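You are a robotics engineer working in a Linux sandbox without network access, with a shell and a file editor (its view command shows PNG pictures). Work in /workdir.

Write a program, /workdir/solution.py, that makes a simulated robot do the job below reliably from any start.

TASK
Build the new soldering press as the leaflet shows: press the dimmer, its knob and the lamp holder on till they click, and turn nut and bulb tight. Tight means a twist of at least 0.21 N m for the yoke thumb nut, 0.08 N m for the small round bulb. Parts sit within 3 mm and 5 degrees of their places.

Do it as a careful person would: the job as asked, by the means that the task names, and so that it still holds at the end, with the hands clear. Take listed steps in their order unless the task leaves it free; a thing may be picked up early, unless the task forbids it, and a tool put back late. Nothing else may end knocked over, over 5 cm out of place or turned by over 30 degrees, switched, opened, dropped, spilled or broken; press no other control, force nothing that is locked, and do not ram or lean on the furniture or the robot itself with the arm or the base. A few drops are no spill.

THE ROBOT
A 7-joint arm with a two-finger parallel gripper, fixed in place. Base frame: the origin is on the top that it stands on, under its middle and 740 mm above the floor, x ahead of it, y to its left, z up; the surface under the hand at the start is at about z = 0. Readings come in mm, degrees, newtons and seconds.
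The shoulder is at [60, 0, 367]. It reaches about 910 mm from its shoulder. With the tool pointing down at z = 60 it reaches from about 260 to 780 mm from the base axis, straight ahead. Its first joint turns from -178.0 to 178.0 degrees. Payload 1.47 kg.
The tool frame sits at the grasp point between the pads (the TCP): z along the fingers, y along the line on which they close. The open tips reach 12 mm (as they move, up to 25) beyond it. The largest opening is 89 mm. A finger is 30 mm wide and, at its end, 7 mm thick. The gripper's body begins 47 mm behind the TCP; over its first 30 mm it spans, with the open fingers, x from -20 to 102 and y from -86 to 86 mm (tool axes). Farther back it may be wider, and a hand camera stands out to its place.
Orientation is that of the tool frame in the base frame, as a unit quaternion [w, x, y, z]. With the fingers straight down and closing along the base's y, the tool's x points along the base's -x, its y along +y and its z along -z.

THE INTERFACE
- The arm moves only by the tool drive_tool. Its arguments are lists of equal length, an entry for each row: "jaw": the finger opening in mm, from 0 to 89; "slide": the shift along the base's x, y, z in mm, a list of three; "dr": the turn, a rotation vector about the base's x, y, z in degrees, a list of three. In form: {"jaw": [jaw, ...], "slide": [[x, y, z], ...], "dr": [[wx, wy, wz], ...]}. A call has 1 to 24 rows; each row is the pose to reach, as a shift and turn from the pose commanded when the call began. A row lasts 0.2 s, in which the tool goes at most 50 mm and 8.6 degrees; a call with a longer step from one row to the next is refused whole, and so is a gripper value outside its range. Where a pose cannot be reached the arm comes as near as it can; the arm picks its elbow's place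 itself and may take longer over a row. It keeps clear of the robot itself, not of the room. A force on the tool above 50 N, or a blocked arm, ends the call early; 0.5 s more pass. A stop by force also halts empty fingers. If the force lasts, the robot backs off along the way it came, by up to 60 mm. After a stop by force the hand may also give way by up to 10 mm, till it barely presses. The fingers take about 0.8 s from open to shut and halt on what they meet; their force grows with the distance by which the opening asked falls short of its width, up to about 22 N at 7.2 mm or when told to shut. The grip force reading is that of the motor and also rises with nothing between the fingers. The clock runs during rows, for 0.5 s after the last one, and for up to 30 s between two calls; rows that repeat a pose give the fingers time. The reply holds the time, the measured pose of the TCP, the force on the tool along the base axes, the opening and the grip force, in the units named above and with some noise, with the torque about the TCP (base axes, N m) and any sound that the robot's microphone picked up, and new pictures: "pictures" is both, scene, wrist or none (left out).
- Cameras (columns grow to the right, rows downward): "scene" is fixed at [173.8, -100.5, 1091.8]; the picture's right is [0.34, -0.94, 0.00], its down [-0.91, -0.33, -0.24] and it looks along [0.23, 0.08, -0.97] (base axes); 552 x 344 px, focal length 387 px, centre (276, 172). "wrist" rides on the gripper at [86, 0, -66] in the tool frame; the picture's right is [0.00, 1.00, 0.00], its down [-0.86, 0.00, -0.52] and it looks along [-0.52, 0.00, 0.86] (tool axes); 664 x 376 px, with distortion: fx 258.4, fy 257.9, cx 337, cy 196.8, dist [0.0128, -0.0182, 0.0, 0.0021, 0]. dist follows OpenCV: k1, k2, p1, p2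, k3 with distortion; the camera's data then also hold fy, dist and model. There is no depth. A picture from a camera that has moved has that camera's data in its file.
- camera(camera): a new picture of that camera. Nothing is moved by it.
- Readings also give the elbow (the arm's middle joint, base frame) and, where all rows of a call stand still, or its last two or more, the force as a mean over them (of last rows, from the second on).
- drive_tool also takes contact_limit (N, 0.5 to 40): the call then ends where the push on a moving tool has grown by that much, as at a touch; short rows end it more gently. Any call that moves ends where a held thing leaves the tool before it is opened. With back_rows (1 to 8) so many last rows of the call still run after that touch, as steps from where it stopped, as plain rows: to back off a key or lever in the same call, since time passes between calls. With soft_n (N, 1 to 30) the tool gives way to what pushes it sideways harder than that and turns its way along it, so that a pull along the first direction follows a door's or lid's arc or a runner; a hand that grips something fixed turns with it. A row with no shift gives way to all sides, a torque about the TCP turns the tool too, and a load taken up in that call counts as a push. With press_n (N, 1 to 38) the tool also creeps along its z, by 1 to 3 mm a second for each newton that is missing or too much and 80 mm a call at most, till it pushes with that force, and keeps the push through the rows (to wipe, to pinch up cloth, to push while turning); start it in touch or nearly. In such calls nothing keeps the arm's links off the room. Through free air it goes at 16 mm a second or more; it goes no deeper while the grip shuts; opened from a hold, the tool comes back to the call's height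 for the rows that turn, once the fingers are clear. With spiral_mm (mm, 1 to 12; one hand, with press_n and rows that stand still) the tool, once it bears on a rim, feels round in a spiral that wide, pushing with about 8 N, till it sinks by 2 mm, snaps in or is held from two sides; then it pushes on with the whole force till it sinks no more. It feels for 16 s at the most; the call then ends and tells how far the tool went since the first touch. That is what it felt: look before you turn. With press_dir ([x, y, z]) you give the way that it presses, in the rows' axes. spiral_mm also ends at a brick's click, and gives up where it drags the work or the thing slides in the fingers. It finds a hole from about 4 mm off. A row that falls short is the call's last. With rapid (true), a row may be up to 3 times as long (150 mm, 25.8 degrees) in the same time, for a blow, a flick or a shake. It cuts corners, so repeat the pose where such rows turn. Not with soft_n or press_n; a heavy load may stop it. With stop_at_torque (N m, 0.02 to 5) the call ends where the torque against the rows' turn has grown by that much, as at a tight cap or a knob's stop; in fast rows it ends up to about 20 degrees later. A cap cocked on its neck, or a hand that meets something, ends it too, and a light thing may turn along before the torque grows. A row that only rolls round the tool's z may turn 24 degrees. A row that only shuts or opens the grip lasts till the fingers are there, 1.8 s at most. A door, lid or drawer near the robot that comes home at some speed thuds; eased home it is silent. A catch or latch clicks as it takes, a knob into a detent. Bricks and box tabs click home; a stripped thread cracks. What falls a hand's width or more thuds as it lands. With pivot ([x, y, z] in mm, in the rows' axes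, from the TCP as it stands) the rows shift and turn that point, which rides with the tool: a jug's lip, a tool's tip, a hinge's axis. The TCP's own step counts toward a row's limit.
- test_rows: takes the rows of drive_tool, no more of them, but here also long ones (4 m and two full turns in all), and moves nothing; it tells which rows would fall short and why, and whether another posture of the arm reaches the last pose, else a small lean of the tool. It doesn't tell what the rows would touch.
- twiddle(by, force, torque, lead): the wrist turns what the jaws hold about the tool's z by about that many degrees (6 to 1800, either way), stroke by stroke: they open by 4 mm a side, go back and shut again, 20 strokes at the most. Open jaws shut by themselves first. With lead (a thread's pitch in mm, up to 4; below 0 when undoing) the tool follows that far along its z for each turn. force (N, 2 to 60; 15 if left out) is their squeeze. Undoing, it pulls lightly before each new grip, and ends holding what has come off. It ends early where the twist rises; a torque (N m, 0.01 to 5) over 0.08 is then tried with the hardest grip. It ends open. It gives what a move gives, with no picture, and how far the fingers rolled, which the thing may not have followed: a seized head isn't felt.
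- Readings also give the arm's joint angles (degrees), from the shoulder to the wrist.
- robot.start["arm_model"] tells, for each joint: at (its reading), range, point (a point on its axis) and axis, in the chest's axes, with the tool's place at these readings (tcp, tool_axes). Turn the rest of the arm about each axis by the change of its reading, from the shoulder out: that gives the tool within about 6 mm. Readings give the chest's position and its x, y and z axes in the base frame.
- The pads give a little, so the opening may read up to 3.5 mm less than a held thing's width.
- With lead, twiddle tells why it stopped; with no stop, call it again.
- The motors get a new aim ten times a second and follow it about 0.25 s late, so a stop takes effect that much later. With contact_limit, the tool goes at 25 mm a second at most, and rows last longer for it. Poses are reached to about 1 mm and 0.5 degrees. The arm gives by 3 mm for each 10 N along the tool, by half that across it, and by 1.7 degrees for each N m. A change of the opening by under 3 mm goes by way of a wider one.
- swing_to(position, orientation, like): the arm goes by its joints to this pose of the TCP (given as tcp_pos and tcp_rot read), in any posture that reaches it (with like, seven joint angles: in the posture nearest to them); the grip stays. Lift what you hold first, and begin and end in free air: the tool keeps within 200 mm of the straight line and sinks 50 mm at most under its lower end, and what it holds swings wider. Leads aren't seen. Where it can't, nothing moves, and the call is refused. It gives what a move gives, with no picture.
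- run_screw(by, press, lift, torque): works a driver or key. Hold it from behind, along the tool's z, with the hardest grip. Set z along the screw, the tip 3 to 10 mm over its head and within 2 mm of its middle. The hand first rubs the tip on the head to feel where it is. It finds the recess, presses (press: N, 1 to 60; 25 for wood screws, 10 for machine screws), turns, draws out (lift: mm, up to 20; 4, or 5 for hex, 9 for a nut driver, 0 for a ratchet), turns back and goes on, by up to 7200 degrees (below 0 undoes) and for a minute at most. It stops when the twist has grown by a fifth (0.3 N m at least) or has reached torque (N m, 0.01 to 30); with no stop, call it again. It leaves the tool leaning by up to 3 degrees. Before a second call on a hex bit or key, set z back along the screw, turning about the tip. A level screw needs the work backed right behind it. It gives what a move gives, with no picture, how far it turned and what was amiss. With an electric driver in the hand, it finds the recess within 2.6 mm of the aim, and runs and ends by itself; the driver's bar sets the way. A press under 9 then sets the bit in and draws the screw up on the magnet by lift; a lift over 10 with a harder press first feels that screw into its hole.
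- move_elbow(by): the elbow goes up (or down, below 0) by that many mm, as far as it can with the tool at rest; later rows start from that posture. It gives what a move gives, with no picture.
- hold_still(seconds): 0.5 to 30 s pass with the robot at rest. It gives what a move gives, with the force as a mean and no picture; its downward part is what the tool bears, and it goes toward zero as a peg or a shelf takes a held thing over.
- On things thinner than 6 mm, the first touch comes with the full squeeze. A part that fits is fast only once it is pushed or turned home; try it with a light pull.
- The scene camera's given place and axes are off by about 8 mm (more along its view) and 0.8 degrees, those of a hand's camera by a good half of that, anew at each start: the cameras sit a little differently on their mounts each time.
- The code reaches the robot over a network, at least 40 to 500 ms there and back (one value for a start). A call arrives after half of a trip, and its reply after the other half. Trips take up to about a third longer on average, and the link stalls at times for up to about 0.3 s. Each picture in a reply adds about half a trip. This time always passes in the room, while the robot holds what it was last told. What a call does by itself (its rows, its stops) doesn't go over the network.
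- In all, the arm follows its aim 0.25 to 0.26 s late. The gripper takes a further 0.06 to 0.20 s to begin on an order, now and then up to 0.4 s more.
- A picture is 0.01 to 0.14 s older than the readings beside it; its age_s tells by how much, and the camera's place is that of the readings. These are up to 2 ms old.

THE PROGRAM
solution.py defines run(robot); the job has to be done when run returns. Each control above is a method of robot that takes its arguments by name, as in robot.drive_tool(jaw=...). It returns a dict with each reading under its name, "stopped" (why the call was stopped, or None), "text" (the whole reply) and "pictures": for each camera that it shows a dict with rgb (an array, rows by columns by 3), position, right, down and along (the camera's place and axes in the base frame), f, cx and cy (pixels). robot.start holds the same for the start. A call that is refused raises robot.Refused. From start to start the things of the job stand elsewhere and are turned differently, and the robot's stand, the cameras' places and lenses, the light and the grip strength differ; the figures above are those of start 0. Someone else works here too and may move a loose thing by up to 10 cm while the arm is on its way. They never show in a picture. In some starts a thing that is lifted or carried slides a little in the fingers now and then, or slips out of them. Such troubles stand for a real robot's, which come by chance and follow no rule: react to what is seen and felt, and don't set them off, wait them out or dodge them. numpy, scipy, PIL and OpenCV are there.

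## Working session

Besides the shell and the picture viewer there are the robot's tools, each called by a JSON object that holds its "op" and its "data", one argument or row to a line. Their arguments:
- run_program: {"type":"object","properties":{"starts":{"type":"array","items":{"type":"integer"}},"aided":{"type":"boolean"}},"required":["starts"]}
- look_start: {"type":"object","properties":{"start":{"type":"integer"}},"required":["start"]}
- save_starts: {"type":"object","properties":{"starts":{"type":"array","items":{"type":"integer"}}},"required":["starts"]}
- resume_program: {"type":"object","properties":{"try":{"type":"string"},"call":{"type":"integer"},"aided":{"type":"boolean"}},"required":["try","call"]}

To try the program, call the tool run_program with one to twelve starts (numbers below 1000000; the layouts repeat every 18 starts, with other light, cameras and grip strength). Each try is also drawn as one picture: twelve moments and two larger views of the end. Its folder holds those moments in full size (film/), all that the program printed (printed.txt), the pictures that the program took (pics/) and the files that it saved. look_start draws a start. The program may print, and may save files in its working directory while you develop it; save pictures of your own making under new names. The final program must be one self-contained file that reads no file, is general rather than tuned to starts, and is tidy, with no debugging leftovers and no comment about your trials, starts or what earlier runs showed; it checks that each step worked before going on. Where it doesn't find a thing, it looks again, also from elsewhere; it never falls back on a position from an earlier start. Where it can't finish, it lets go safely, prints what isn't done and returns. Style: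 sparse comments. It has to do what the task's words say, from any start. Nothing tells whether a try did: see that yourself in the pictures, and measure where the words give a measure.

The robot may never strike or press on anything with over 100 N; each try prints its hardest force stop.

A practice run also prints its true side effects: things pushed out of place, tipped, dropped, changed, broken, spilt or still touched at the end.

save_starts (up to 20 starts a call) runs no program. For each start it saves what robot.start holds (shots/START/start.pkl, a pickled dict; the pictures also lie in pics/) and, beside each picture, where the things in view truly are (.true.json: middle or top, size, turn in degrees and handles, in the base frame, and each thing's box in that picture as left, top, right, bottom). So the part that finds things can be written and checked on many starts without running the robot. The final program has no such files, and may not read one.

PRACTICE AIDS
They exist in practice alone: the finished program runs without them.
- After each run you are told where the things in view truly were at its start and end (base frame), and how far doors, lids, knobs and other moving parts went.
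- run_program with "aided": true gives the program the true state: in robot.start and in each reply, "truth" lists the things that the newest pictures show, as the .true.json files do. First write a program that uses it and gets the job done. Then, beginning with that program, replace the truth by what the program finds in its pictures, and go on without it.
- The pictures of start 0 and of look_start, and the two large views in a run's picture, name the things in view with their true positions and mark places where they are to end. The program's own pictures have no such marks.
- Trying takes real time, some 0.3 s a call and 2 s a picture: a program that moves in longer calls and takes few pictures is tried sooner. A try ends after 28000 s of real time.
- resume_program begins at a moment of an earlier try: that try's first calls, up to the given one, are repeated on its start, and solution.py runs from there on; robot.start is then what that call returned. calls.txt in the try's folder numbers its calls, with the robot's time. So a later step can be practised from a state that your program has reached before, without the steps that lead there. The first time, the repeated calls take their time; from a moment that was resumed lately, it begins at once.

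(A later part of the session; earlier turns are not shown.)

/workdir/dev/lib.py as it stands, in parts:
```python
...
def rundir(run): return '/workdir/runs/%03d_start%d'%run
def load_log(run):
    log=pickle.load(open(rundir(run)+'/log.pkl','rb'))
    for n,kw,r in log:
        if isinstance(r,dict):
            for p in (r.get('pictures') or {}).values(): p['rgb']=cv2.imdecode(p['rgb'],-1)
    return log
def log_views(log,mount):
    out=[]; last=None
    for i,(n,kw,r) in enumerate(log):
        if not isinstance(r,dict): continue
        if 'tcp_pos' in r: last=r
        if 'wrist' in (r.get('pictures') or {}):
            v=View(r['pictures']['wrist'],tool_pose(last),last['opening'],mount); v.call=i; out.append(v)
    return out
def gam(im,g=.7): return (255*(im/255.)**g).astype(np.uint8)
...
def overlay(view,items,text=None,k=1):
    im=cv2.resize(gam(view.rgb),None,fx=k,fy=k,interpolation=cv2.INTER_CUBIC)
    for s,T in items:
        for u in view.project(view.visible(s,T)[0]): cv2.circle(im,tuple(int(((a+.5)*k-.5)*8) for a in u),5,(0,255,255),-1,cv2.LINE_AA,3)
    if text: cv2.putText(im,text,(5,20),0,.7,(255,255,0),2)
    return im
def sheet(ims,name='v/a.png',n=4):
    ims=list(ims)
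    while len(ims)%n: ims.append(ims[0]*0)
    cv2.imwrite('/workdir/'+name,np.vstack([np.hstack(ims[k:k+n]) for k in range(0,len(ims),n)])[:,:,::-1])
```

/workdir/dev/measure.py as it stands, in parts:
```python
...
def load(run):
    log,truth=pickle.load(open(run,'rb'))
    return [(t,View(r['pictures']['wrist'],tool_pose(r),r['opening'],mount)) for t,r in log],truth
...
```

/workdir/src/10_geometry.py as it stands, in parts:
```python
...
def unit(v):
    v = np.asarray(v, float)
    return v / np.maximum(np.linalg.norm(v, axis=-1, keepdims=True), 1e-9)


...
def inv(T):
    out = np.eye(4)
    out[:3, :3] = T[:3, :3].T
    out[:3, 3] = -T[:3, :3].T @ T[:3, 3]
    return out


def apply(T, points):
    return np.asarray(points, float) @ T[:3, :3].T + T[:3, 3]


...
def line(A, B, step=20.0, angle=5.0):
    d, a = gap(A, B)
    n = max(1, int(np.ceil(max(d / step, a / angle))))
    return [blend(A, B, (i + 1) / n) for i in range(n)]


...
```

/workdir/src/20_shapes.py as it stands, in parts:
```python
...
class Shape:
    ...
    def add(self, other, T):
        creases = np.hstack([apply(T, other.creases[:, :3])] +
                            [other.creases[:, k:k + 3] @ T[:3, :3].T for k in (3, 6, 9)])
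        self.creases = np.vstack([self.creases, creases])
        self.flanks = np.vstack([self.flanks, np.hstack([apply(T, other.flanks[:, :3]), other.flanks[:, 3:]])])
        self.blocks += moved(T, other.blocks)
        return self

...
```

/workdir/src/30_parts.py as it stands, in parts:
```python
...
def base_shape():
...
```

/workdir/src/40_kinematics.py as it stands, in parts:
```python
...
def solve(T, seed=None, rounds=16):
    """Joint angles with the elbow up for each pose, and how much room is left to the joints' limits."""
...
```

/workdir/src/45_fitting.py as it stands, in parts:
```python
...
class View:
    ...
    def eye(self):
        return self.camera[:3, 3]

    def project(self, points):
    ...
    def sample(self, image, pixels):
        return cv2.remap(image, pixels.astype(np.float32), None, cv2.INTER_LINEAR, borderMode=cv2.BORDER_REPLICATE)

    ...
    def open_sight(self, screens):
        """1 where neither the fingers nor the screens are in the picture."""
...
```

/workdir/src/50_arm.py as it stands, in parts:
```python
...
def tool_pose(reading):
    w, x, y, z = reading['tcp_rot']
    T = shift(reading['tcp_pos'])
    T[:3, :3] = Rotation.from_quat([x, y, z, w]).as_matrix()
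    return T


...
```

{"op": "run_program", "data": {
  "starts": [11,12,13,14,15,16,17],
  "aided": true
}}

```text
start 11: the program ran to its end; ended at 9 s after 2 calls; force stops 0; side effects: none; picture: runs/009_start11/film.png
truly, at the start (base frame, mm): pegged anvil middle [442.0, 15.0, 19.0], turned -165.0 degrees; plug nest middle [181.0, 209.0, 6.0], turned -171.0 degrees; guide rod middle [701.0, 396.0, 103.0], turned -139.0 degrees; nylon spacer middle [619.0, 490.0, 43.0], turned -139.0 degrees; return spring middle [658.0, 445.0, 50.0], turned -139.0 degrees; guide rod middle [658.0, 359.0, 103.0], turned -139.0 degrees; nylon spacer middle [576.0, 453.0, 43.0], turned -139.0 degrees; return spring middle [616.0, 408.0, 50.0], turned -139.0 degrees; pine carriage middle [663.0, 161.0, 17.0], turned -134.0 degrees; top yoke middle [571.0, 36.0, 6.0], turned -175.0 degrees; heat guard middle [337.0, 89.0, 16.0], turned -128.0 degrees; press iron middle [729.0, 321.0, 138.0], turned -139.0 degrees; yoke thumb nut middle [366.0, 282.0, 8.0], turned -78.0 degrees; dimmer unit middle [413.0, 345.0, 16.0], turned 0.0 degrees; heat knob middle [409.0, 55.0, 9.0], turned -138.0 degrees; plug-in lamp holder middle [517.0, 1.0, 18.0], turned 7.0 degrees
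truly, at the end (base frame, mm): pegged anvil middle [442.0, 15.0, 19.0], turned -165.0 degrees; plug nest middle [181.0, 209.0, 6.0], turned -171.0 degrees; guide rod middle [701.0, 396.0, 103.0], turned -139.0 degrees; nylon spacer middle [619.0, 490.0, 43.0], turned -139.0 degrees; return spring middle [658.0, 445.0, 50.0], turned -139.0 degrees; guide rod middle [658.0, 359.0, 103.0], turned -139.0 degrees; nylon spacer middle [576.0, 453.0, 43.0], turned -139.0 degrees; return spring middle [616.0, 408.0, 50.0], turned -139.0 degrees; pine carriage middle [663.0, 161.0, 17.0], turned -134.0 degrees; top yoke middle [571.0, 36.0, 6.0], turned -175.0 degrees; heat guard middle [337.0, 89.0, 16.0], turned -128.0 degrees; press iron middle [729.0, 321.0, 138.0], turned -139.0 degrees; yoke thumb nut middle [366.0, 282.0, 8.0], turned -78.0 degrees; dimmer unit middle [413.0, 345.0, 16.0], turned 0.0 degrees; heat knob middle [409.0, 55.0, 9.0], turned -138.0 degrees; plug-in lamp holder middle [517.0, 1.0, 18.0], turned 7.0 degrees
no clear way
no clear way
no clear way
no view of [498. 192.  20.]
Traceback (most recent call last):
  File "solution.py", line 839, in run
    try: _run(L)
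         ~~~~^^^
  File "solution.py", line 803, in run
    r = Chart([v], shift(spot * (1, 1, 0)), (190, 190), 2.5).search(base, [np.eye(4)], lambda r: range(0, 360, 3), 2, 25)
        ~~~~~^^^^^^^^^^^^^^^^^^^^^^^^^^^^^^^^^^^^^^^^^^^^^^^
  File "solution.py", line 591, in __init__
    blur = 0.4 * cell * view.focus[0] / view.eye[2]
                        ^^^^^^^^^^
AttributeError: 'NoneType' object has no attribute 'focus'

wall 5 cpu 1 calls 3

start 12: the program ran to its end; ended at 64 s after 35 calls; force stops 0; side effects: none; picture: runs/009_start12/film.png
truly, at the start (base frame, mm): pegged anvil middle [277.0, -183.0, 19.0], turned 61.0 degrees; plug nest middle [509.0, 103.0, 6.0], turned -14.0 degrees; guide rod middle [338.0, 152.0, 103.0], turned -36.0 degrees; nylon spacer middle [265.0, 50.0, 43.0], turned -36.0 degrees; return spring middle [300.0, 99.0, 50.0], turned -36.0 degrees; guide rod middle [384.0, 119.0, 103.0], turned -36.0 degrees; nylon spacer middle [311.0, 17.0, 43.0], turned -36.0 degrees; return spring middle [346.0, 66.0, 50.0], turned -36.0 degrees; pine carriage middle [609.0, 6.0, 17.0], turned 160.0 degrees; top yoke middle [440.0, -260.0, 6.0], turned 127.0 degrees; heat guard middle [677.0, -70.0, 16.0], turned 131.0 degrees; press iron middle [405.0, 196.0, 138.0], turned -36.0 degrees; yoke thumb nut middle [377.0, -177.0, 8.0], turned 147.0 degrees; dimmer unit middle [495.0, -377.0, 16.0], turned -116.0 degrees; heat knob middle [583.0, -245.0, 9.0], turned 30.0 degrees; plug-in lamp holder middle [634.0, -146.0, 21.0], turned -28.0 degrees
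truly, at the end (base frame, mm): pegged anvil middle [277.0, -183.0, 19.0], turned 61.0 degrees; plug nest middle [509.0, 103.0, 6.0], turned -14.0 degrees; guide rod middle [338.0, 152.0, 103.0], turned -36.0 degrees; nylon spacer middle [265.0, 50.0, 43.0], turned -36.0 degrees; return spring middle [300.0, 99.0, 50.0], turned -36.0 degrees; guide rod middle [384.0, 119.0, 103.0], turned -36.0 degrees; nylon spacer middle [311.0, 17.0, 43.0], turned -36.0 degrees; return spring middle [346.0, 66.0, 50.0], turned -36.0 degrees; pine carriage middle [609.0, 6.0, 17.0], turned 160.0 degrees; top yoke middle [440.0, -260.0, 6.0], turned 127.0 degrees; heat guard middle [677.0, -70.0, 16.0], turned 131.0 degrees; press iron middle [405.0, 196.0, 138.0], turned -36.0 degrees; yoke thumb nut middle [377.0, -177.0, 8.0], turned 147.0 degrees; dimmer unit middle [495.0, -377.0, 16.0], turned -116.0 degrees; heat knob middle [583.0, -245.0, 9.0], turned 30.0 degrees; plug-in lamp holder middle [634.0, -146.0, 21.0], turned -28.0 degrees
spot [466. -64.  20.] [(0.52, array([471., -84.]), -45), (0.2, array([ 483.5, -136.5]), 135)]
no view of [463.9 -91.1  30. ]
base [470.8 -87.9   0.3] -45.0 support 0.67 mount [ 4.1  0.8 -1.3] [-0.1 -0.2 -0.2] t 63.6
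wall 50 cpu 2 calls 36

start 13: the program ran to its end; ended at 9 s after 2 calls; force stops 0; side effects: none; picture: runs/009_start13/film.png
truly, at the start (base frame, mm): pegged anvil middle [426.0, 257.0, 19.0], turned -158.0 degrees; plug nest middle [442.0, -81.0, 6.0], turned -148.0 degrees; guide rod middle [758.0, 274.0, 103.0], turned -138.0 degrees; nylon spacer middle [674.0, 367.0, 43.0], turned -138.0 degrees; return spring middle [714.0, 322.0, 50.0], turned -138.0 degrees; guide rod middle [717.0, 237.0, 103.0], turned -138.0 degrees; nylon spacer middle [633.0, 329.0, 43.0], turned -138.0 degrees; return spring middle [673.0, 285.0, 50.0], turned -138.0 degrees; pine carriage middle [680.0, 72.0, 17.0], turned -60.0 degrees; top yoke middle [581.0, -76.0, 6.0], turned -123.0 degrees; heat guard middle [256.0, 68.0, 16.0], turned -147.0 degrees; press iron middle [788.0, 200.0, 138.0], turned -138.0 degrees; yoke thumb nut middle [333.0, 130.0, 8.0], turned -44.0 degrees; dimmer unit middle [390.0, -24.0, 16.0], turned 84.0 degrees; heat knob middle [514.0, -156.0, 9.0], turned 27.0 degrees; plug-in lamp holder middle [276.0, -36.0, 21.0], turned -158.0 degrees
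truly, at the end (base frame, mm): pegged anvil middle [426.0, 257.0, 19.0], turned -158.0 degrees; plug nest middle [442.0, -81.0, 6.0], turned -148.0 degrees; guide rod middle [758.0, 274.0, 103.0], turned -138.0 degrees; nylon spacer middle [674.0, 367.0, 43.0], turned -138.0 degrees; return spring middle [714.0, 322.0, 50.0], turned -138.0 degrees; guide rod middle [717.0, 237.0, 103.0], turned -138.0 degrees; nylon spacer middle [633.0, 329.0, 43.0], turned -138.0 degrees; return spring middle [673.0, 285.0, 50.0], turned -138.0 degrees; pine carriage middle [680.0, 72.0, 17.0], turned -60.0 degrees; top yoke middle [581.0, -76.0, 6.0], turned -123.0 degrees; heat guard middle [256.0, 68.0, 16.0], turned -147.0 degrees; press iron middle [788.0, 200.0, 138.0], turned -138.0 degrees; yoke thumb nut middle [333.0, 130.0, 8.0], turned -44.0 degrees; dimmer unit middle [390.0, -24.0, 16.0], turned 84.0 degrees; heat knob middle [514.0, -156.0, 9.0], turned 27.0 degrees; plug-in lamp holder middle [276.0, -36.0, 21.0], turned -158.0 degrees
no clear way
no clear way
no clear way
no view of [502. 168.  20.]
Traceback (most recent call last):
  File "solution.py", line 839, in run
    try: _run(L)
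         ~~~~^^^
  File "solution.py", line 803, in run
    r = Chart([v], shift(spot * (1, 1, 0)), (190, 190), 2.5).search(base, [np.eye(4)], lambda r: range(0, 360, 3), 2, 25)
        ~~~~~^^^^^^^^^^^^^^^^^^^^^^^^^^^^^^^^^^^^^^^^^^^^^^^
  File "solution.py", line 591, in __init__
    blur = 0.4 * cell * view.focus[0] / view.eye[2]
                        ^^^^^^^^^^
AttributeError: 'NoneType' object has no attribute 'focus'

wall 5 cpu 1 calls 3

start 14: the program ran to its end; ended at 58 s after 36 calls; force stops 0; side effects: none; picture: runs/009_start14/film.png
truly, at the start (base frame, mm): pegged anvil middle [533.0, -467.0, 19.0], turned -73.0 degrees; plug nest middle [598.0, -293.0, 6.0], turned -1.0 degrees; guide rod middle [343.0, 91.0, 103.0], turned -61.0 degrees; nylon spacer middle [234.0, 30.0, 43.0], turned -61.0 degrees; return spring middle [286.0, 59.0, 50.0], turned -61.0 degrees; guide rod middle [370.0, 42.0, 103.0], turned -61.0 degrees; nylon spacer middle [261.0, -19.0, 43.0], turned -61.0 degrees; return spring middle [314.0, 10.0, 50.0], turned -61.0 degrees; pine carriage middle [528.0, 16.0, 17.0], turned -45.0 degrees; top yoke middle [614.0, -90.0, 6.0], turned -34.0 degrees; heat guard middle [649.0, -352.0, 16.0], turned -110.0 degrees; press iron middle [422.0, 103.0, 138.0], turned -61.0 degrees; yoke thumb nut middle [608.0, -423.0, 8.0], turned -99.0 degrees; dimmer unit middle [349.0, -293.0, 16.0], turned -3.0 degrees; heat knob middle [684.0, -171.0, 9.0], turned -45.0 degrees; plug-in lamp holder middle [583.0, -516.0, 18.0], turned 50.0 degrees
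truly, at the end (base frame, mm): pegged anvil middle [533.0, -467.0, 19.0], turned -73.0 degrees; plug nest middle [598.0, -293.0, 6.0], turned -1.0 degrees; guide rod middle [343.0, 91.0, 103.0], turned -61.0 degrees; return spring middle [286.0, 59.0, 50.0], turned -61.0 degrees; guide rod middle [370.0, 42.0, 103.0], turned -61.0 degrees; nylon spacer middle [261.0, -19.0, 43.0], turned -61.0 degrees; return spring middle [314.0, 10.0, 50.0], turned -61.0 degrees; pine carriage middle [528.0, 16.0, 17.0], turned -45.0 degrees; top yoke middle [614.0, -90.0, 6.0], turned -34.0 degrees; heat guard middle [649.0, -352.0, 16.0], turned -110.0 degrees; press iron middle [422.0, 103.0, 138.0], turned -61.0 degrees; yoke thumb nut middle [608.0, -423.0, 8.0], turned -99.0 degrees; dimmer unit middle [349.0, -293.0, 16.0], turned -3.0 degrees; heat knob middle [684.0, -171.0, 9.0], turned -45.0 degrees; plug-in lamp holder middle [583.0, -516.0, 18.0], turned 50.0 degrees; small round bulb middle [536.0, -324.0, 37.0], turned -58.0 degrees
no clear way
spot [ 462. -128.   20.] [(0.54, array([ 472., -158.]), -45), (0.21, array([414.5, -98. ]), -45)]
no clear way
no clear way
base [ 469.3 -159.9    0.1] -45.0 support 0.71 mount [ 0.   2.9 -2.8] [-0.2  0.  -0.1] t 57.8
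wall 47 cpu 3 calls 37

start 15: the program ran to its end; ended at 4 s after 2 calls; force stops 0; side effects: none; picture: runs/009_start15/film.png
truly, at the start (base frame, mm): pegged anvil middle [364.0, -77.0, 19.0], turned 167.0 degrees; plug nest middle [238.0, -170.0, 6.0], turned -54.0 degrees; guide rod middle [716.0, -348.0, 103.0], turned 180.0 degrees; nylon spacer middle [717.0, -223.0, 43.0], turned 180.0 degrees; return spring middle [717.0, -283.0, 50.0], turned 180.0 degrees; guide rod middle [660.0, -348.0, 103.0], turned 180.0 degrees; nylon spacer middle [661.0, -223.0, 43.0], turned 180.0 degrees; return spring middle [661.0, -283.0, 50.0], turned 180.0 degrees; pine carriage middle [551.0, -411.0, 17.0], turned -177.0 degrees; top yoke middle [410.0, -439.0, 6.0], turned -103.0 degrees; heat guard middle [221.0, -282.0, 24.0], turned -176.0 degrees; press iron middle [688.0, -423.0, 138.0], turned 180.0 degrees; yoke thumb nut middle [350.0, -159.0, 8.0], turned 23.0 degrees; dimmer unit middle [296.0, -301.0, 16.0], turned 3.0 degrees; heat knob middle [307.0, -473.0, 9.0], turned 173.0 degrees; plug-in lamp holder middle [276.0, -392.0, 21.0], turned -152.0 degrees
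truly, at the end (base frame, mm): pegged anvil middle [364.0, -77.0, 19.0], turned 167.0 degrees; plug nest middle [238.0, -170.0, 6.0], turned -54.0 degrees; guide rod middle [716.0, -348.0, 103.0], turned 180.0 degrees; nylon spacer middle [717.0, -223.0, 43.0], turned 180.0 degrees; return spring middle [717.0, -283.0, 50.0], turned 180.0 degrees; guide rod middle [660.0, -348.0, 103.0], turned 180.0 degrees; nylon spacer middle [661.0, -223.0, 43.0], turned 180.0 degrees; return spring middle [661.0, -283.0, 50.0], turned 180.0 degrees; pine carriage middle [551.0, -411.0, 17.0], turned -177.0 degrees; top yoke middle [410.0, -439.0, 6.0], turned -103.0 degrees; heat guard middle [221.0, -282.0, 24.0], turned -176.0 degrees; press iron middle [688.0, -423.0, 138.0], turned 180.0 degrees; yoke thumb nut middle [350.0, -159.0, 8.0], turned 23.0 degrees; dimmer unit middle [296.0, -301.0, 16.0], turned 3.0 degrees; heat knob middle [307.0, -473.0, 9.0], turned 173.0 degrees; plug-in lamp holder middle [276.0, -392.0, 21.0], turned -152.0 degrees
no clear way
no clear way
no clear way
no view of [ 494. -240.   20.]
Traceback (most recent call last):
  File "solution.py", line 839, in run
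    try: _run(L)
         ~~~~^^^
  File "solution.py", line 803, in run
    r = Chart([v], shift(spot * (1, 1, 0)), (190, 190), 2.5).search(base, [np.eye(4)], lambda r: range(0, 360, 3), 2, 25)
        ~~~~~^^^^^^^^^^^^^^^^^^^^^^^^^^^^^^^^^^^^^^^^^^^^^^^
  File "solution.py", line 591, in __init__
    blur = 0.4 * cell * view.focus[0] / view.eye[2]
                        ^^^^^^^^^^
AttributeError: 'NoneType' object has no attribute 'focus'

wall 3 cpu 1 calls 3

start 16: the program ran to its end; ended at 3 s after 2 calls; force stops 0; side effects: none; picture: runs/009_start16/film.png
truly, at the start (base frame, mm): pegged anvil middle [372.0, -73.0, 19.0], turned 12.0 degrees; plug nest middle [462.0, -464.0, 6.0], turned -108.0 degrees; guide rod middle [742.0, -264.0, 103.0], turned -179.0 degrees; nylon spacer middle [738.0, -139.0, 43.0], turned -179.0 degrees; return spring middle [740.0, -199.0, 50.0], turned -179.0 degrees; guide rod middle [686.0, -265.0, 103.0], turned -179.0 degrees; nylon spacer middle [683.0, -140.0, 43.0], turned -179.0 degrees; return spring middle [684.0, -200.0, 50.0], turned -179.0 degrees; pine carriage middle [568.0, -430.0, 17.0], turned 85.0 degrees; top yoke middle [380.0, -431.0, 6.0], turned -87.0 degrees; heat guard middle [271.0, -51.0, 16.0], turned 60.0 degrees; press iron middle [716.0, -340.0, 138.0], turned -179.0 degrees; yoke thumb nut middle [298.0, -467.0, 8.0], turned 69.0 degrees; dimmer unit middle [129.0, -549.0, 16.0], turned -19.0 degrees; heat knob middle [281.0, -382.0, 9.0], turned 105.0 degrees; plug-in lamp holder middle [134.0, -399.0, 21.0], turned 49.0 degrees
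truly, at the end (base frame, mm): pegged anvil middle [372.0, -73.0, 19.0], turned 12.0 degrees; plug nest middle [462.0, -464.0, 6.0], turned -108.0 degrees; guide rod middle [742.0, -264.0, 103.0], turned -179.0 degrees; nylon spacer middle [738.0, -139.0, 43.0], turned -179.0 degrees; return spring middle [740.0, -199.0, 50.0], turned -179.0 degrees; guide rod middle [686.0, -265.0, 103.0], turned -179.0 degrees; nylon spacer middle [683.0, -140.0, 43.0], turned -179.0 degrees; return spring middle [684.0, -200.0, 50.0], turned -179.0 degrees; pine carriage middle [568.0, -430.0, 17.0], turned 85.0 degrees; top yoke middle [380.0, -431.0, 6.0], turned -87.0 degrees; heat guard middle [271.0, -51.0, 16.0], turned 60.0 degrees; press iron middle [716.0, -340.0, 138.0], turned -179.0 degrees; yoke thumb nut middle [298.0, -467.0, 8.0], turned 69.0 degrees; dimmer unit middle [129.0, -549.0, 16.0], turned -19.0 degrees; heat knob middle [281.0, -382.0, 9.0], turned 105.0 degrees; plug-in lamp holder middle [134.0, -399.0, 21.0], turned 49.0 degrees
no clear way
no clear way
no clear way
no view of [ 502. -264.   20.]
Traceback (most recent call last):
  File "solution.py", line 839, in run
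    try: _run(L)
         ~~~~^^^
  File "solution.py", line 803, in run
    r = Chart([v], shift(spot * (1, 1, 0)), (190, 190), 2.5).search(base, [np.eye(4)], lambda r: range(0, 360, 3), 2, 25)
        ~~~~~^^^^^^^^^^^^^^^^^^^^^^^^^^^^^^^^^^^^^^^^^^^^^^^
  File "solution.py", line 591, in __init__
    blur = 0.4 * cell * view.focus[0] / view.eye[2]
                        ^^^^^^^^^^
AttributeError: 'NoneType' object has no attribute 'focus'

wall 3 cpu 1 calls 3

start 17: the program ran to its end; ended at 66 s after 34 calls; force stops 0; side effects: none; picture: runs/009_start17/film.png
truly, at the start (base frame, mm): pegged anvil middle [365.0, -209.0, 19.0], turned -49.0 degrees; plug nest middle [667.0, -151.0, 6.0], turned 154.0 degrees; guide rod middle [386.0, 142.0, 103.0], turned -44.0 degrees; nylon spacer middle [299.0, 52.0, 43.0], turned -44.0 degrees; return spring middle [341.0, 95.0, 50.0], turned -44.0 degrees; guide rod middle [426.0, 103.0, 103.0], turned -44.0 degrees; nylon spacer middle [339.0, 13.0, 43.0], turned -44.0 degrees; return spring middle [381.0, 56.0, 50.0], turned -44.0 degrees; pine carriage middle [540.0, 84.0, 17.0], turned -132.0 degrees; top yoke middle [647.0, -29.0, 6.0], turned -144.0 degrees; heat guard middle [653.0, -368.0, 19.0], turned -112.0 degrees; press iron middle [458.0, 176.0, 138.0], turned -44.0 degrees; yoke thumb nut middle [450.0, -296.0, 8.0], turned -133.0 degrees; dimmer unit middle [611.0, -187.0, 16.0], turned -53.0 degrees; heat knob middle [556.0, -232.0, 9.0], turned 135.0 degrees; plug-in lamp holder middle [590.0, -286.0, 21.0], turned -99.0 degrees
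truly, at the end (base frame, mm): pegged anvil middle [365.0, -209.0, 19.0], turned -49.0 degrees; plug nest middle [667.0, -151.0, 6.0], turned 154.0 degrees; guide rod middle [386.0, 142.0, 103.0], turned -44.0 degrees; nylon spacer middle [299.0, 52.0, 43.0], turned -44.0 degrees; return spring middle [341.0, 95.0, 50.0], turned -44.0 degrees; guide rod middle [426.0, 103.0, 103.0], turned -44.0 degrees; nylon spacer middle [339.0, 13.0, 43.0], turned -44.0 degrees; return spring middle [381.0, 56.0, 50.0], turned -44.0 degrees; pine carriage middle [540.0, 84.0, 17.0], turned -132.0 degrees; top yoke middle [647.0, -29.0, 6.0], turned -144.0 degrees; heat guard middle [653.0, -368.0, 19.0], turned -112.0 degrees; press iron middle [458.0, 176.0, 138.0], turned -44.0 degrees; yoke thumb nut middle [450.0, -296.0, 8.0], turned -133.0 degrees; dimmer unit middle [611.0, -187.0, 16.0], turned -53.0 degrees; heat knob middle [556.0, -232.0, 9.0], turned 135.0 degrees; plug-in lamp holder middle [590.0, -286.0, 21.0], turned -99.0 degrees
spot [442. -60.  20.] [(0.51, array([469.5, -90. ]), -45), (0.23, array([ 527. , -152.5]), -45)]
no view of [462.4 -97.1  30. ]
base [469.8 -90.    0.3] -45.0 support 0.73 mount [ -3.1  -0.3 -10.5] [-0.   0.2 -0.3] t 65.4
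wall 51 cpu 2 calls 35
```

```bash
cd /workdir; cat > dev/t3.py <<'E'
exec(open('dev/lib.py').read())
np.set_printoptions(precision=0)
for run in ((9,11),(9,15),(8,10)):
    log=load_log(run); t=0
    for n,kw,r in log[:26]:
        if isinstance(r,dict) and 'tcp_pos' in r:
            q,room=solve(tool_pose(r))
            print(n[:5],len(kw.get('jaw',[])),'%.1f'%(r['t']-t),np.array(r['tcp_pos']),np.array(r['joint angles']),q[0],r['stopped'] or ''); t=r['t']
E
python dev/t3.py
```

```text
start 0 0.0 [462. -15. 273.] [  80.  -39.  -74.  133.  -41.   66. -150.] [ -2.  -9.  -0. 136.  -0.  53. 178.] 
drive 5 1.7 [462. -16. 400.] [  76.  -39.  -59.  118.  -33.   85. -153.] [ -2. -15.  -0. 120.   0.  74. 178.] 
swing 0 7.3 [462. -15. 400.] [-14. -15.  10. 120.   3.  75. 176.] [ -2. -15.   0. 120.  -0.  74. 178.] 
start 0 0.0 [462.  26. 296.] [  72.  -25.  -63.  133.  -25.   62. -156.] [   4.  -11.   -0.  134.   -0.   57. -176.] 
drive 4 1.5 [463.  26. 399.] [  70.  -28.  -54.  119.  -23.   79. -156.] [   4.  -15.   -0.  120.    0.   74. -176.] 
swing 0 2.2 [462.  26. 400.] [   8.  -15.   -4.  120.   -1.   75. -175.] [   4.  -15.    0.  120.   -0.   75. -176.] 
start 0 0.0 [ 273. -250.  326.] [-55. -28.   5. 143.   3.  65. 128.] [-50. -28.   0. 143.   0.  65. 130.] 
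drive 2 1.0 [ 274. -250.  379.] [-55. -30.   5. 136.   2.  74. 128.] [-49. -29.   0. 136.  -0.  74. 131.] 
drive 23 5.4 [ 492. -241.  358.] [-20. -15.  -9. 139.  -5.  24.   3.] [-29. -14.  -0. 139.   0.  24.  -0.] 
drive 2 1.1 [ 492. -241.  359.] [-20. -15.  -9. 139.  -5.  24.   3.] [-29. -15.  -0. 139.   0.  24.  -0.] 
drive 9 3.1 [ 644. -115.  338.] [-10.   6.  -1. 121.   0.  22.  -0.] [-11.   6.   0. 121.   0.  22.  -0.] 
drive 9 2.9 [ 650. -382.  337.] [-25.  26.  -9.  94.   8.  30.  -5.] [-33.  26.   0.  94.   0.  30.  -0.] 
drive 2 1.1 [ 650. -382.  337.] [-25.  26.  -9.  94.   8.  30.  -5.] [-33.  25.   0.  94.   0.  30.  -0.] 
drive 8 2.7 [ 396. -394.  338.] [-31.  -9. -19. 137.  -6.  20.   4.] [-49.  -8.  -0. 137.   1.  20.  -1.] 
drive 2 1.1 [ 397. -394.  338.] [-31.  -9. -19. 137.  -6.  20.   4.] [-49.  -8.  -0. 137.   1.  20.  -1.] 
drive 9 2.9 [ 172. -364.  338.] [-64. -36.  -3. 156. -32.  36.  56.] [-75. -36.   8. 157. -21.  34.  48.] 
drive 2 1.1 [ 172. -364.  338.] [-64. -36.  -3. 156. -32.  36.  56.] [-75. -36.   8. 157. -21.  34.  49.] 
drive 20 5.8 [ 125. -164.  384.] [-36. -83. -42. 152. -11.  93. -52.] [-104.  -53.   -3.  151.   25.  102. -107.] 
swing 0 4.1 [ 125. -165.  384.] [ -98.  -53.   -7.  151.   22.  100. -103.] [-104.  -53.   -3.  151.   25.  101. -107.] 
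drive 3 1.3 [ 124. -164.  332.] [ -98.  -53.   -7.  159.   22.   92. -107.] [-103.  -53.   -3.  159.   24.   94. -110.] 
drive 24 6.2 [389. -75. 731.] [-92. -40.  25.  82.  44. 109. -32.] [-13. -29.  -0.  85.   0.  93.  -0.] 
drive 1 0.9 [389. -74. 731.] [-92. -40.  25.  82.  44. 109. -32.] [-13. -29.  -0.  85.   0.  93.  -0.] 
swing 0 2.4 [385. -74. 733.] [-12. -30.  -0.  85.  -0.  93.   0.] [-13. -30.  -0.  85.   0.  93.   0.] 
drive 18 4.3 [384. -74. 338.] [-12. -53.  -1. 168.  -1.  34.   1.] [-13. -53.   0. 168.  -0.  34.   0.] 
drive 8 2.6 [ 463. -215.  166.] [-28.   8.  -2. 144. -34.  13. -14.] [-24.   8.  -5. 144. -33.  13. -15.] 
```

```bash
cd /workdir; cat >> dev/lib.py <<'E'
SURVEYS=[(8,s) for s in range(11)]+[(9,12),(9,14),(9,17)]
def survey(run):
    log=load_log(run); B,mount=pickle.load(open(rundir(run)+'/cal.pkl','rb'))
    V=log_views(log,mount)[1:]; truth={}
    for n,kw,r in log:
        if isinstance(r,dict):
            for t in r.get('truth') or []:
                truth.setdefault((t['name'],round(t['centre'][0]/8),round(t['centre'][1]/8)),t)
    return V,B,list(truth.values())
E
cat > dev/t4.py <<'E'
exec(open('dev/lib.py').read())
np.set_printoptions(precision=0)
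names=set()
for run in SURVEYS:
    V,B,T=survey(run); s=''
    for t in T:
        names.add(t['name'])
        if t['name'] in('guide rod','nylon spacer','return spring'): continue
        p=apply(inv(B),t['centre']); s+=' %s(%d,%d)'%(t['name'].split()[-1][:4],p[0],p[1])
    print(run[1],'robot',apply(inv(B),(0,0,0))[:2],s)
print(names)
V,B,T=survey((8,8)); sheet([overlay(v,[(base_shape(),B)]) for v in V[:9]],n=3)
E
python dev/t4.py
```

```text
0 robot [-295. -269.]  anvi(148,-72) nest(232,-32) carr(-35,159) yoke(123,157) guar(170,15) iron(-235,176) nut(45,-127) unit(216,-156) knob(-141,137) hold(270,-77) bulb(304,297)
1 robot [ 456. -270.]  anvi(-16,-144) nest(254,-158) carr(-73,164) yoke(66,167) guar(310,-71) iron(-230,156) nut(57,-148) unit(123,-157) knob(164,104) hold(138,208)
2 robot [-346. -269.]  anvi(162,-216) nest(130,119) carr(-87,168) yoke(-37,-188) guar(194,65) iron(-226,163) nut(277,-26) unit(89,196) knob(264,289) hold(322,270)
3 robot [-444. -270.]  anvi(176,-64) nest(213,-187) carr(-79,136) yoke(137,135) guar(44,-126) iron(-253,138) nut(17,166) unit(185,-6) knob(171,47) hold(198,-132)
4 robot [-396. -220.]  anvi(257,-166) nest(156,35) carr(-75,169) yoke(0,-200) guar(279,-28) iron(-273,187) nut(66,125) unit(171,-46) knob(119,145) hold(85,-110)
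5 robot [-446. -219.]  anvi(103,-170) nest(192,-153) carr(-64,153) yoke(69,138) guar(275,-23) iron(-216,153) nut(175,354) unit(178,-20) knob(256,-144) hold(203,131)
6 robot [-345. -219.]  anvi(-3,-164) nest(-148,11) carr(-79,173) yoke(127,162) guar(155,-38) iron(-267,196) nut(172,-149) unit(271,-197) knob(315,276) hold(298,48)
7 robot [ 505. -221.]  anvi(26,147) nest(179,-131) carr(-76,139) yoke(2,-196) guar(224,-206) iron(-230,86) nut(210,-32) unit(177,91) knob(133,176) hold(98,116) bulb(319,283)
8 robot [ 356. -270.]  anvi(12,-212) nest(-74,-133) carr(-87,191) yoke(49,148) guar(95,-138) iron(-239,181) nut(165,78) unit(162,209) knob(193,-103) hold(327,162)
9 robot [-446. -270.]  anvi(174,201) nest(187,80) carr(-95,192) yoke(73,142) guar(248,-209) iron(-265,176) nut(170,-11) unit(32,-174) knob(32,224) hold(-23,130)
10 robot [ 455. -271.]  anvi(286,-43) nest(65,-139) carr(-93,169) yoke(53,174) guar(303,0) iron(-268,138) nut(153,200) unit(188,-5) knob(149,-105) hold(85,97)
12 robot [-395. -271.]  anvi(-69,-204) nest(-107,162) carr(31,164) yoke(99,-143) guar(133,158) iron(-247,154) nut(-3,-129) unit(221,-187) knob(190,-31) hold(156,74)
14 robot [-445. -218.]  anvi(262,-172) nest(185,-3) carr(-82,165) yoke(53,151) guar(262,-8) iron(-219,152) nut(284,-88) unit(8,-179) knob(159,143) hold(332,-171)
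17 robot [-396. -268.]  anvi(9,-158) nest(182,96) carr(-73,172) yoke(82,168) guar(326,-67) iron(-196,179) nut(131,-159) unit(168,31) knob(161,-39) hold(223,-53)
{'top yoke', 'nylon spacer', 'heat guard', 'plug-in lamp holder', 'yoke thumb nut', 'heat knob', 'guide rod', 'plug nest', 'pine carriage', 'return spring', 'small round bulb', 'press iron', 'pegged anvil', 'dimmer unit'}
```

View /workdir/v/a.png

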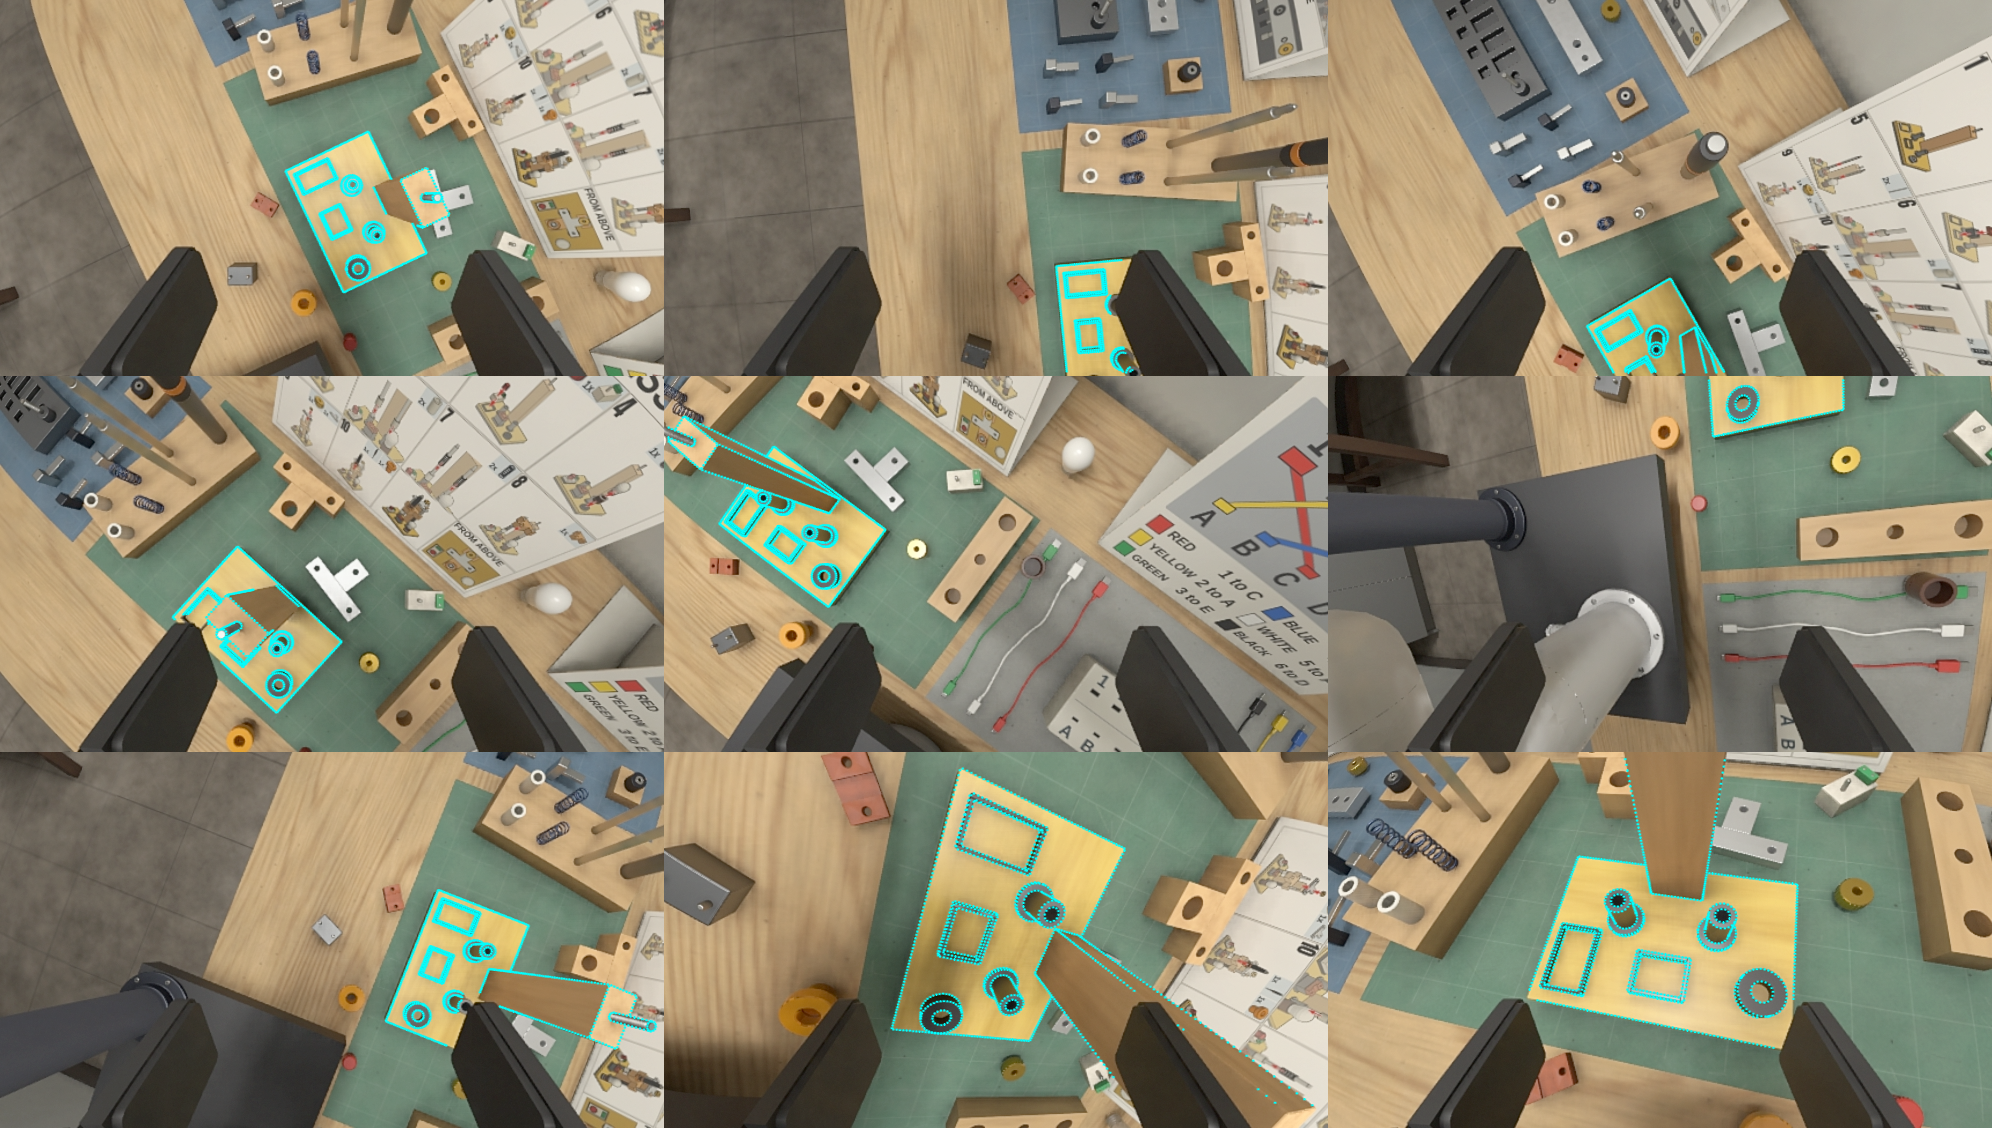

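```bash
cd /workdir; cat >> dev/lib.py <<'E'
def mosaic(V,T,xr,yr,z=0,cell=2,grid=100,screens=()):
    g=np.stack(np.broadcast_arrays(np.arange(*xr,cell),np.arange(yr[1],yr[0],-cell)[:,None],float(z)),-1); P=apply(T,g)
    acc=0;W=1e-9
    for v in V:
        u=v.project(P).astype(np.float32); w=cv2.remap(v.open_sight(screens),u,None,1)*np.maximum(unit(v.eye-P)[...,2],0)**30
        acc=acc+v.sample(v.rgb,u)*w[...,None]; W=W+w
    im=gam(acc/W[...,None])
    for x in range(-1000,1001,grid):
        i=int((x-xr[0])/cell); j=int((yr[1]-x)/cell)
        cv2.line(im,(i,0),(i,8),(0,0,255)); cv2.putText(im,str(x),(i-10,20),0,.35,(0,0,255)); cv2.line(im,(0,j),(8,j),(0,0,255)); cv2.putText(im,str(x),(10,j+4),0,.35,(0,0,255))
        for y in range(-1000,1001,grid): cv2.circle(im,(i,int((yr[1]-y)/cell)),1,(0,0,255),-1)
    return im
E
cat > dev/t4.py <<'E'
exec(open('dev/lib.py').read())
ims=[]
for s in (0,5,7,8,9,10):
    V,B,T=survey((8,s)); ims.append(mosaic(V[:7],B,(-650,650),(-450,600),cell=2.2))
sheet(ims,n=3)
ims=[]
for s,i in ((8,5),(8,6),(7,5),(10,5),(6,1),(3,1)):
    V,B,T=survey((8,s)); ims.append(mosaic([V[i]],np.eye(4),(-250,250),(-250,350),101,cell=1.5,grid=50))
sheet(ims,'v/b.png',n=6)
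E
python dev/t4.py
```

```text
(no output)
```

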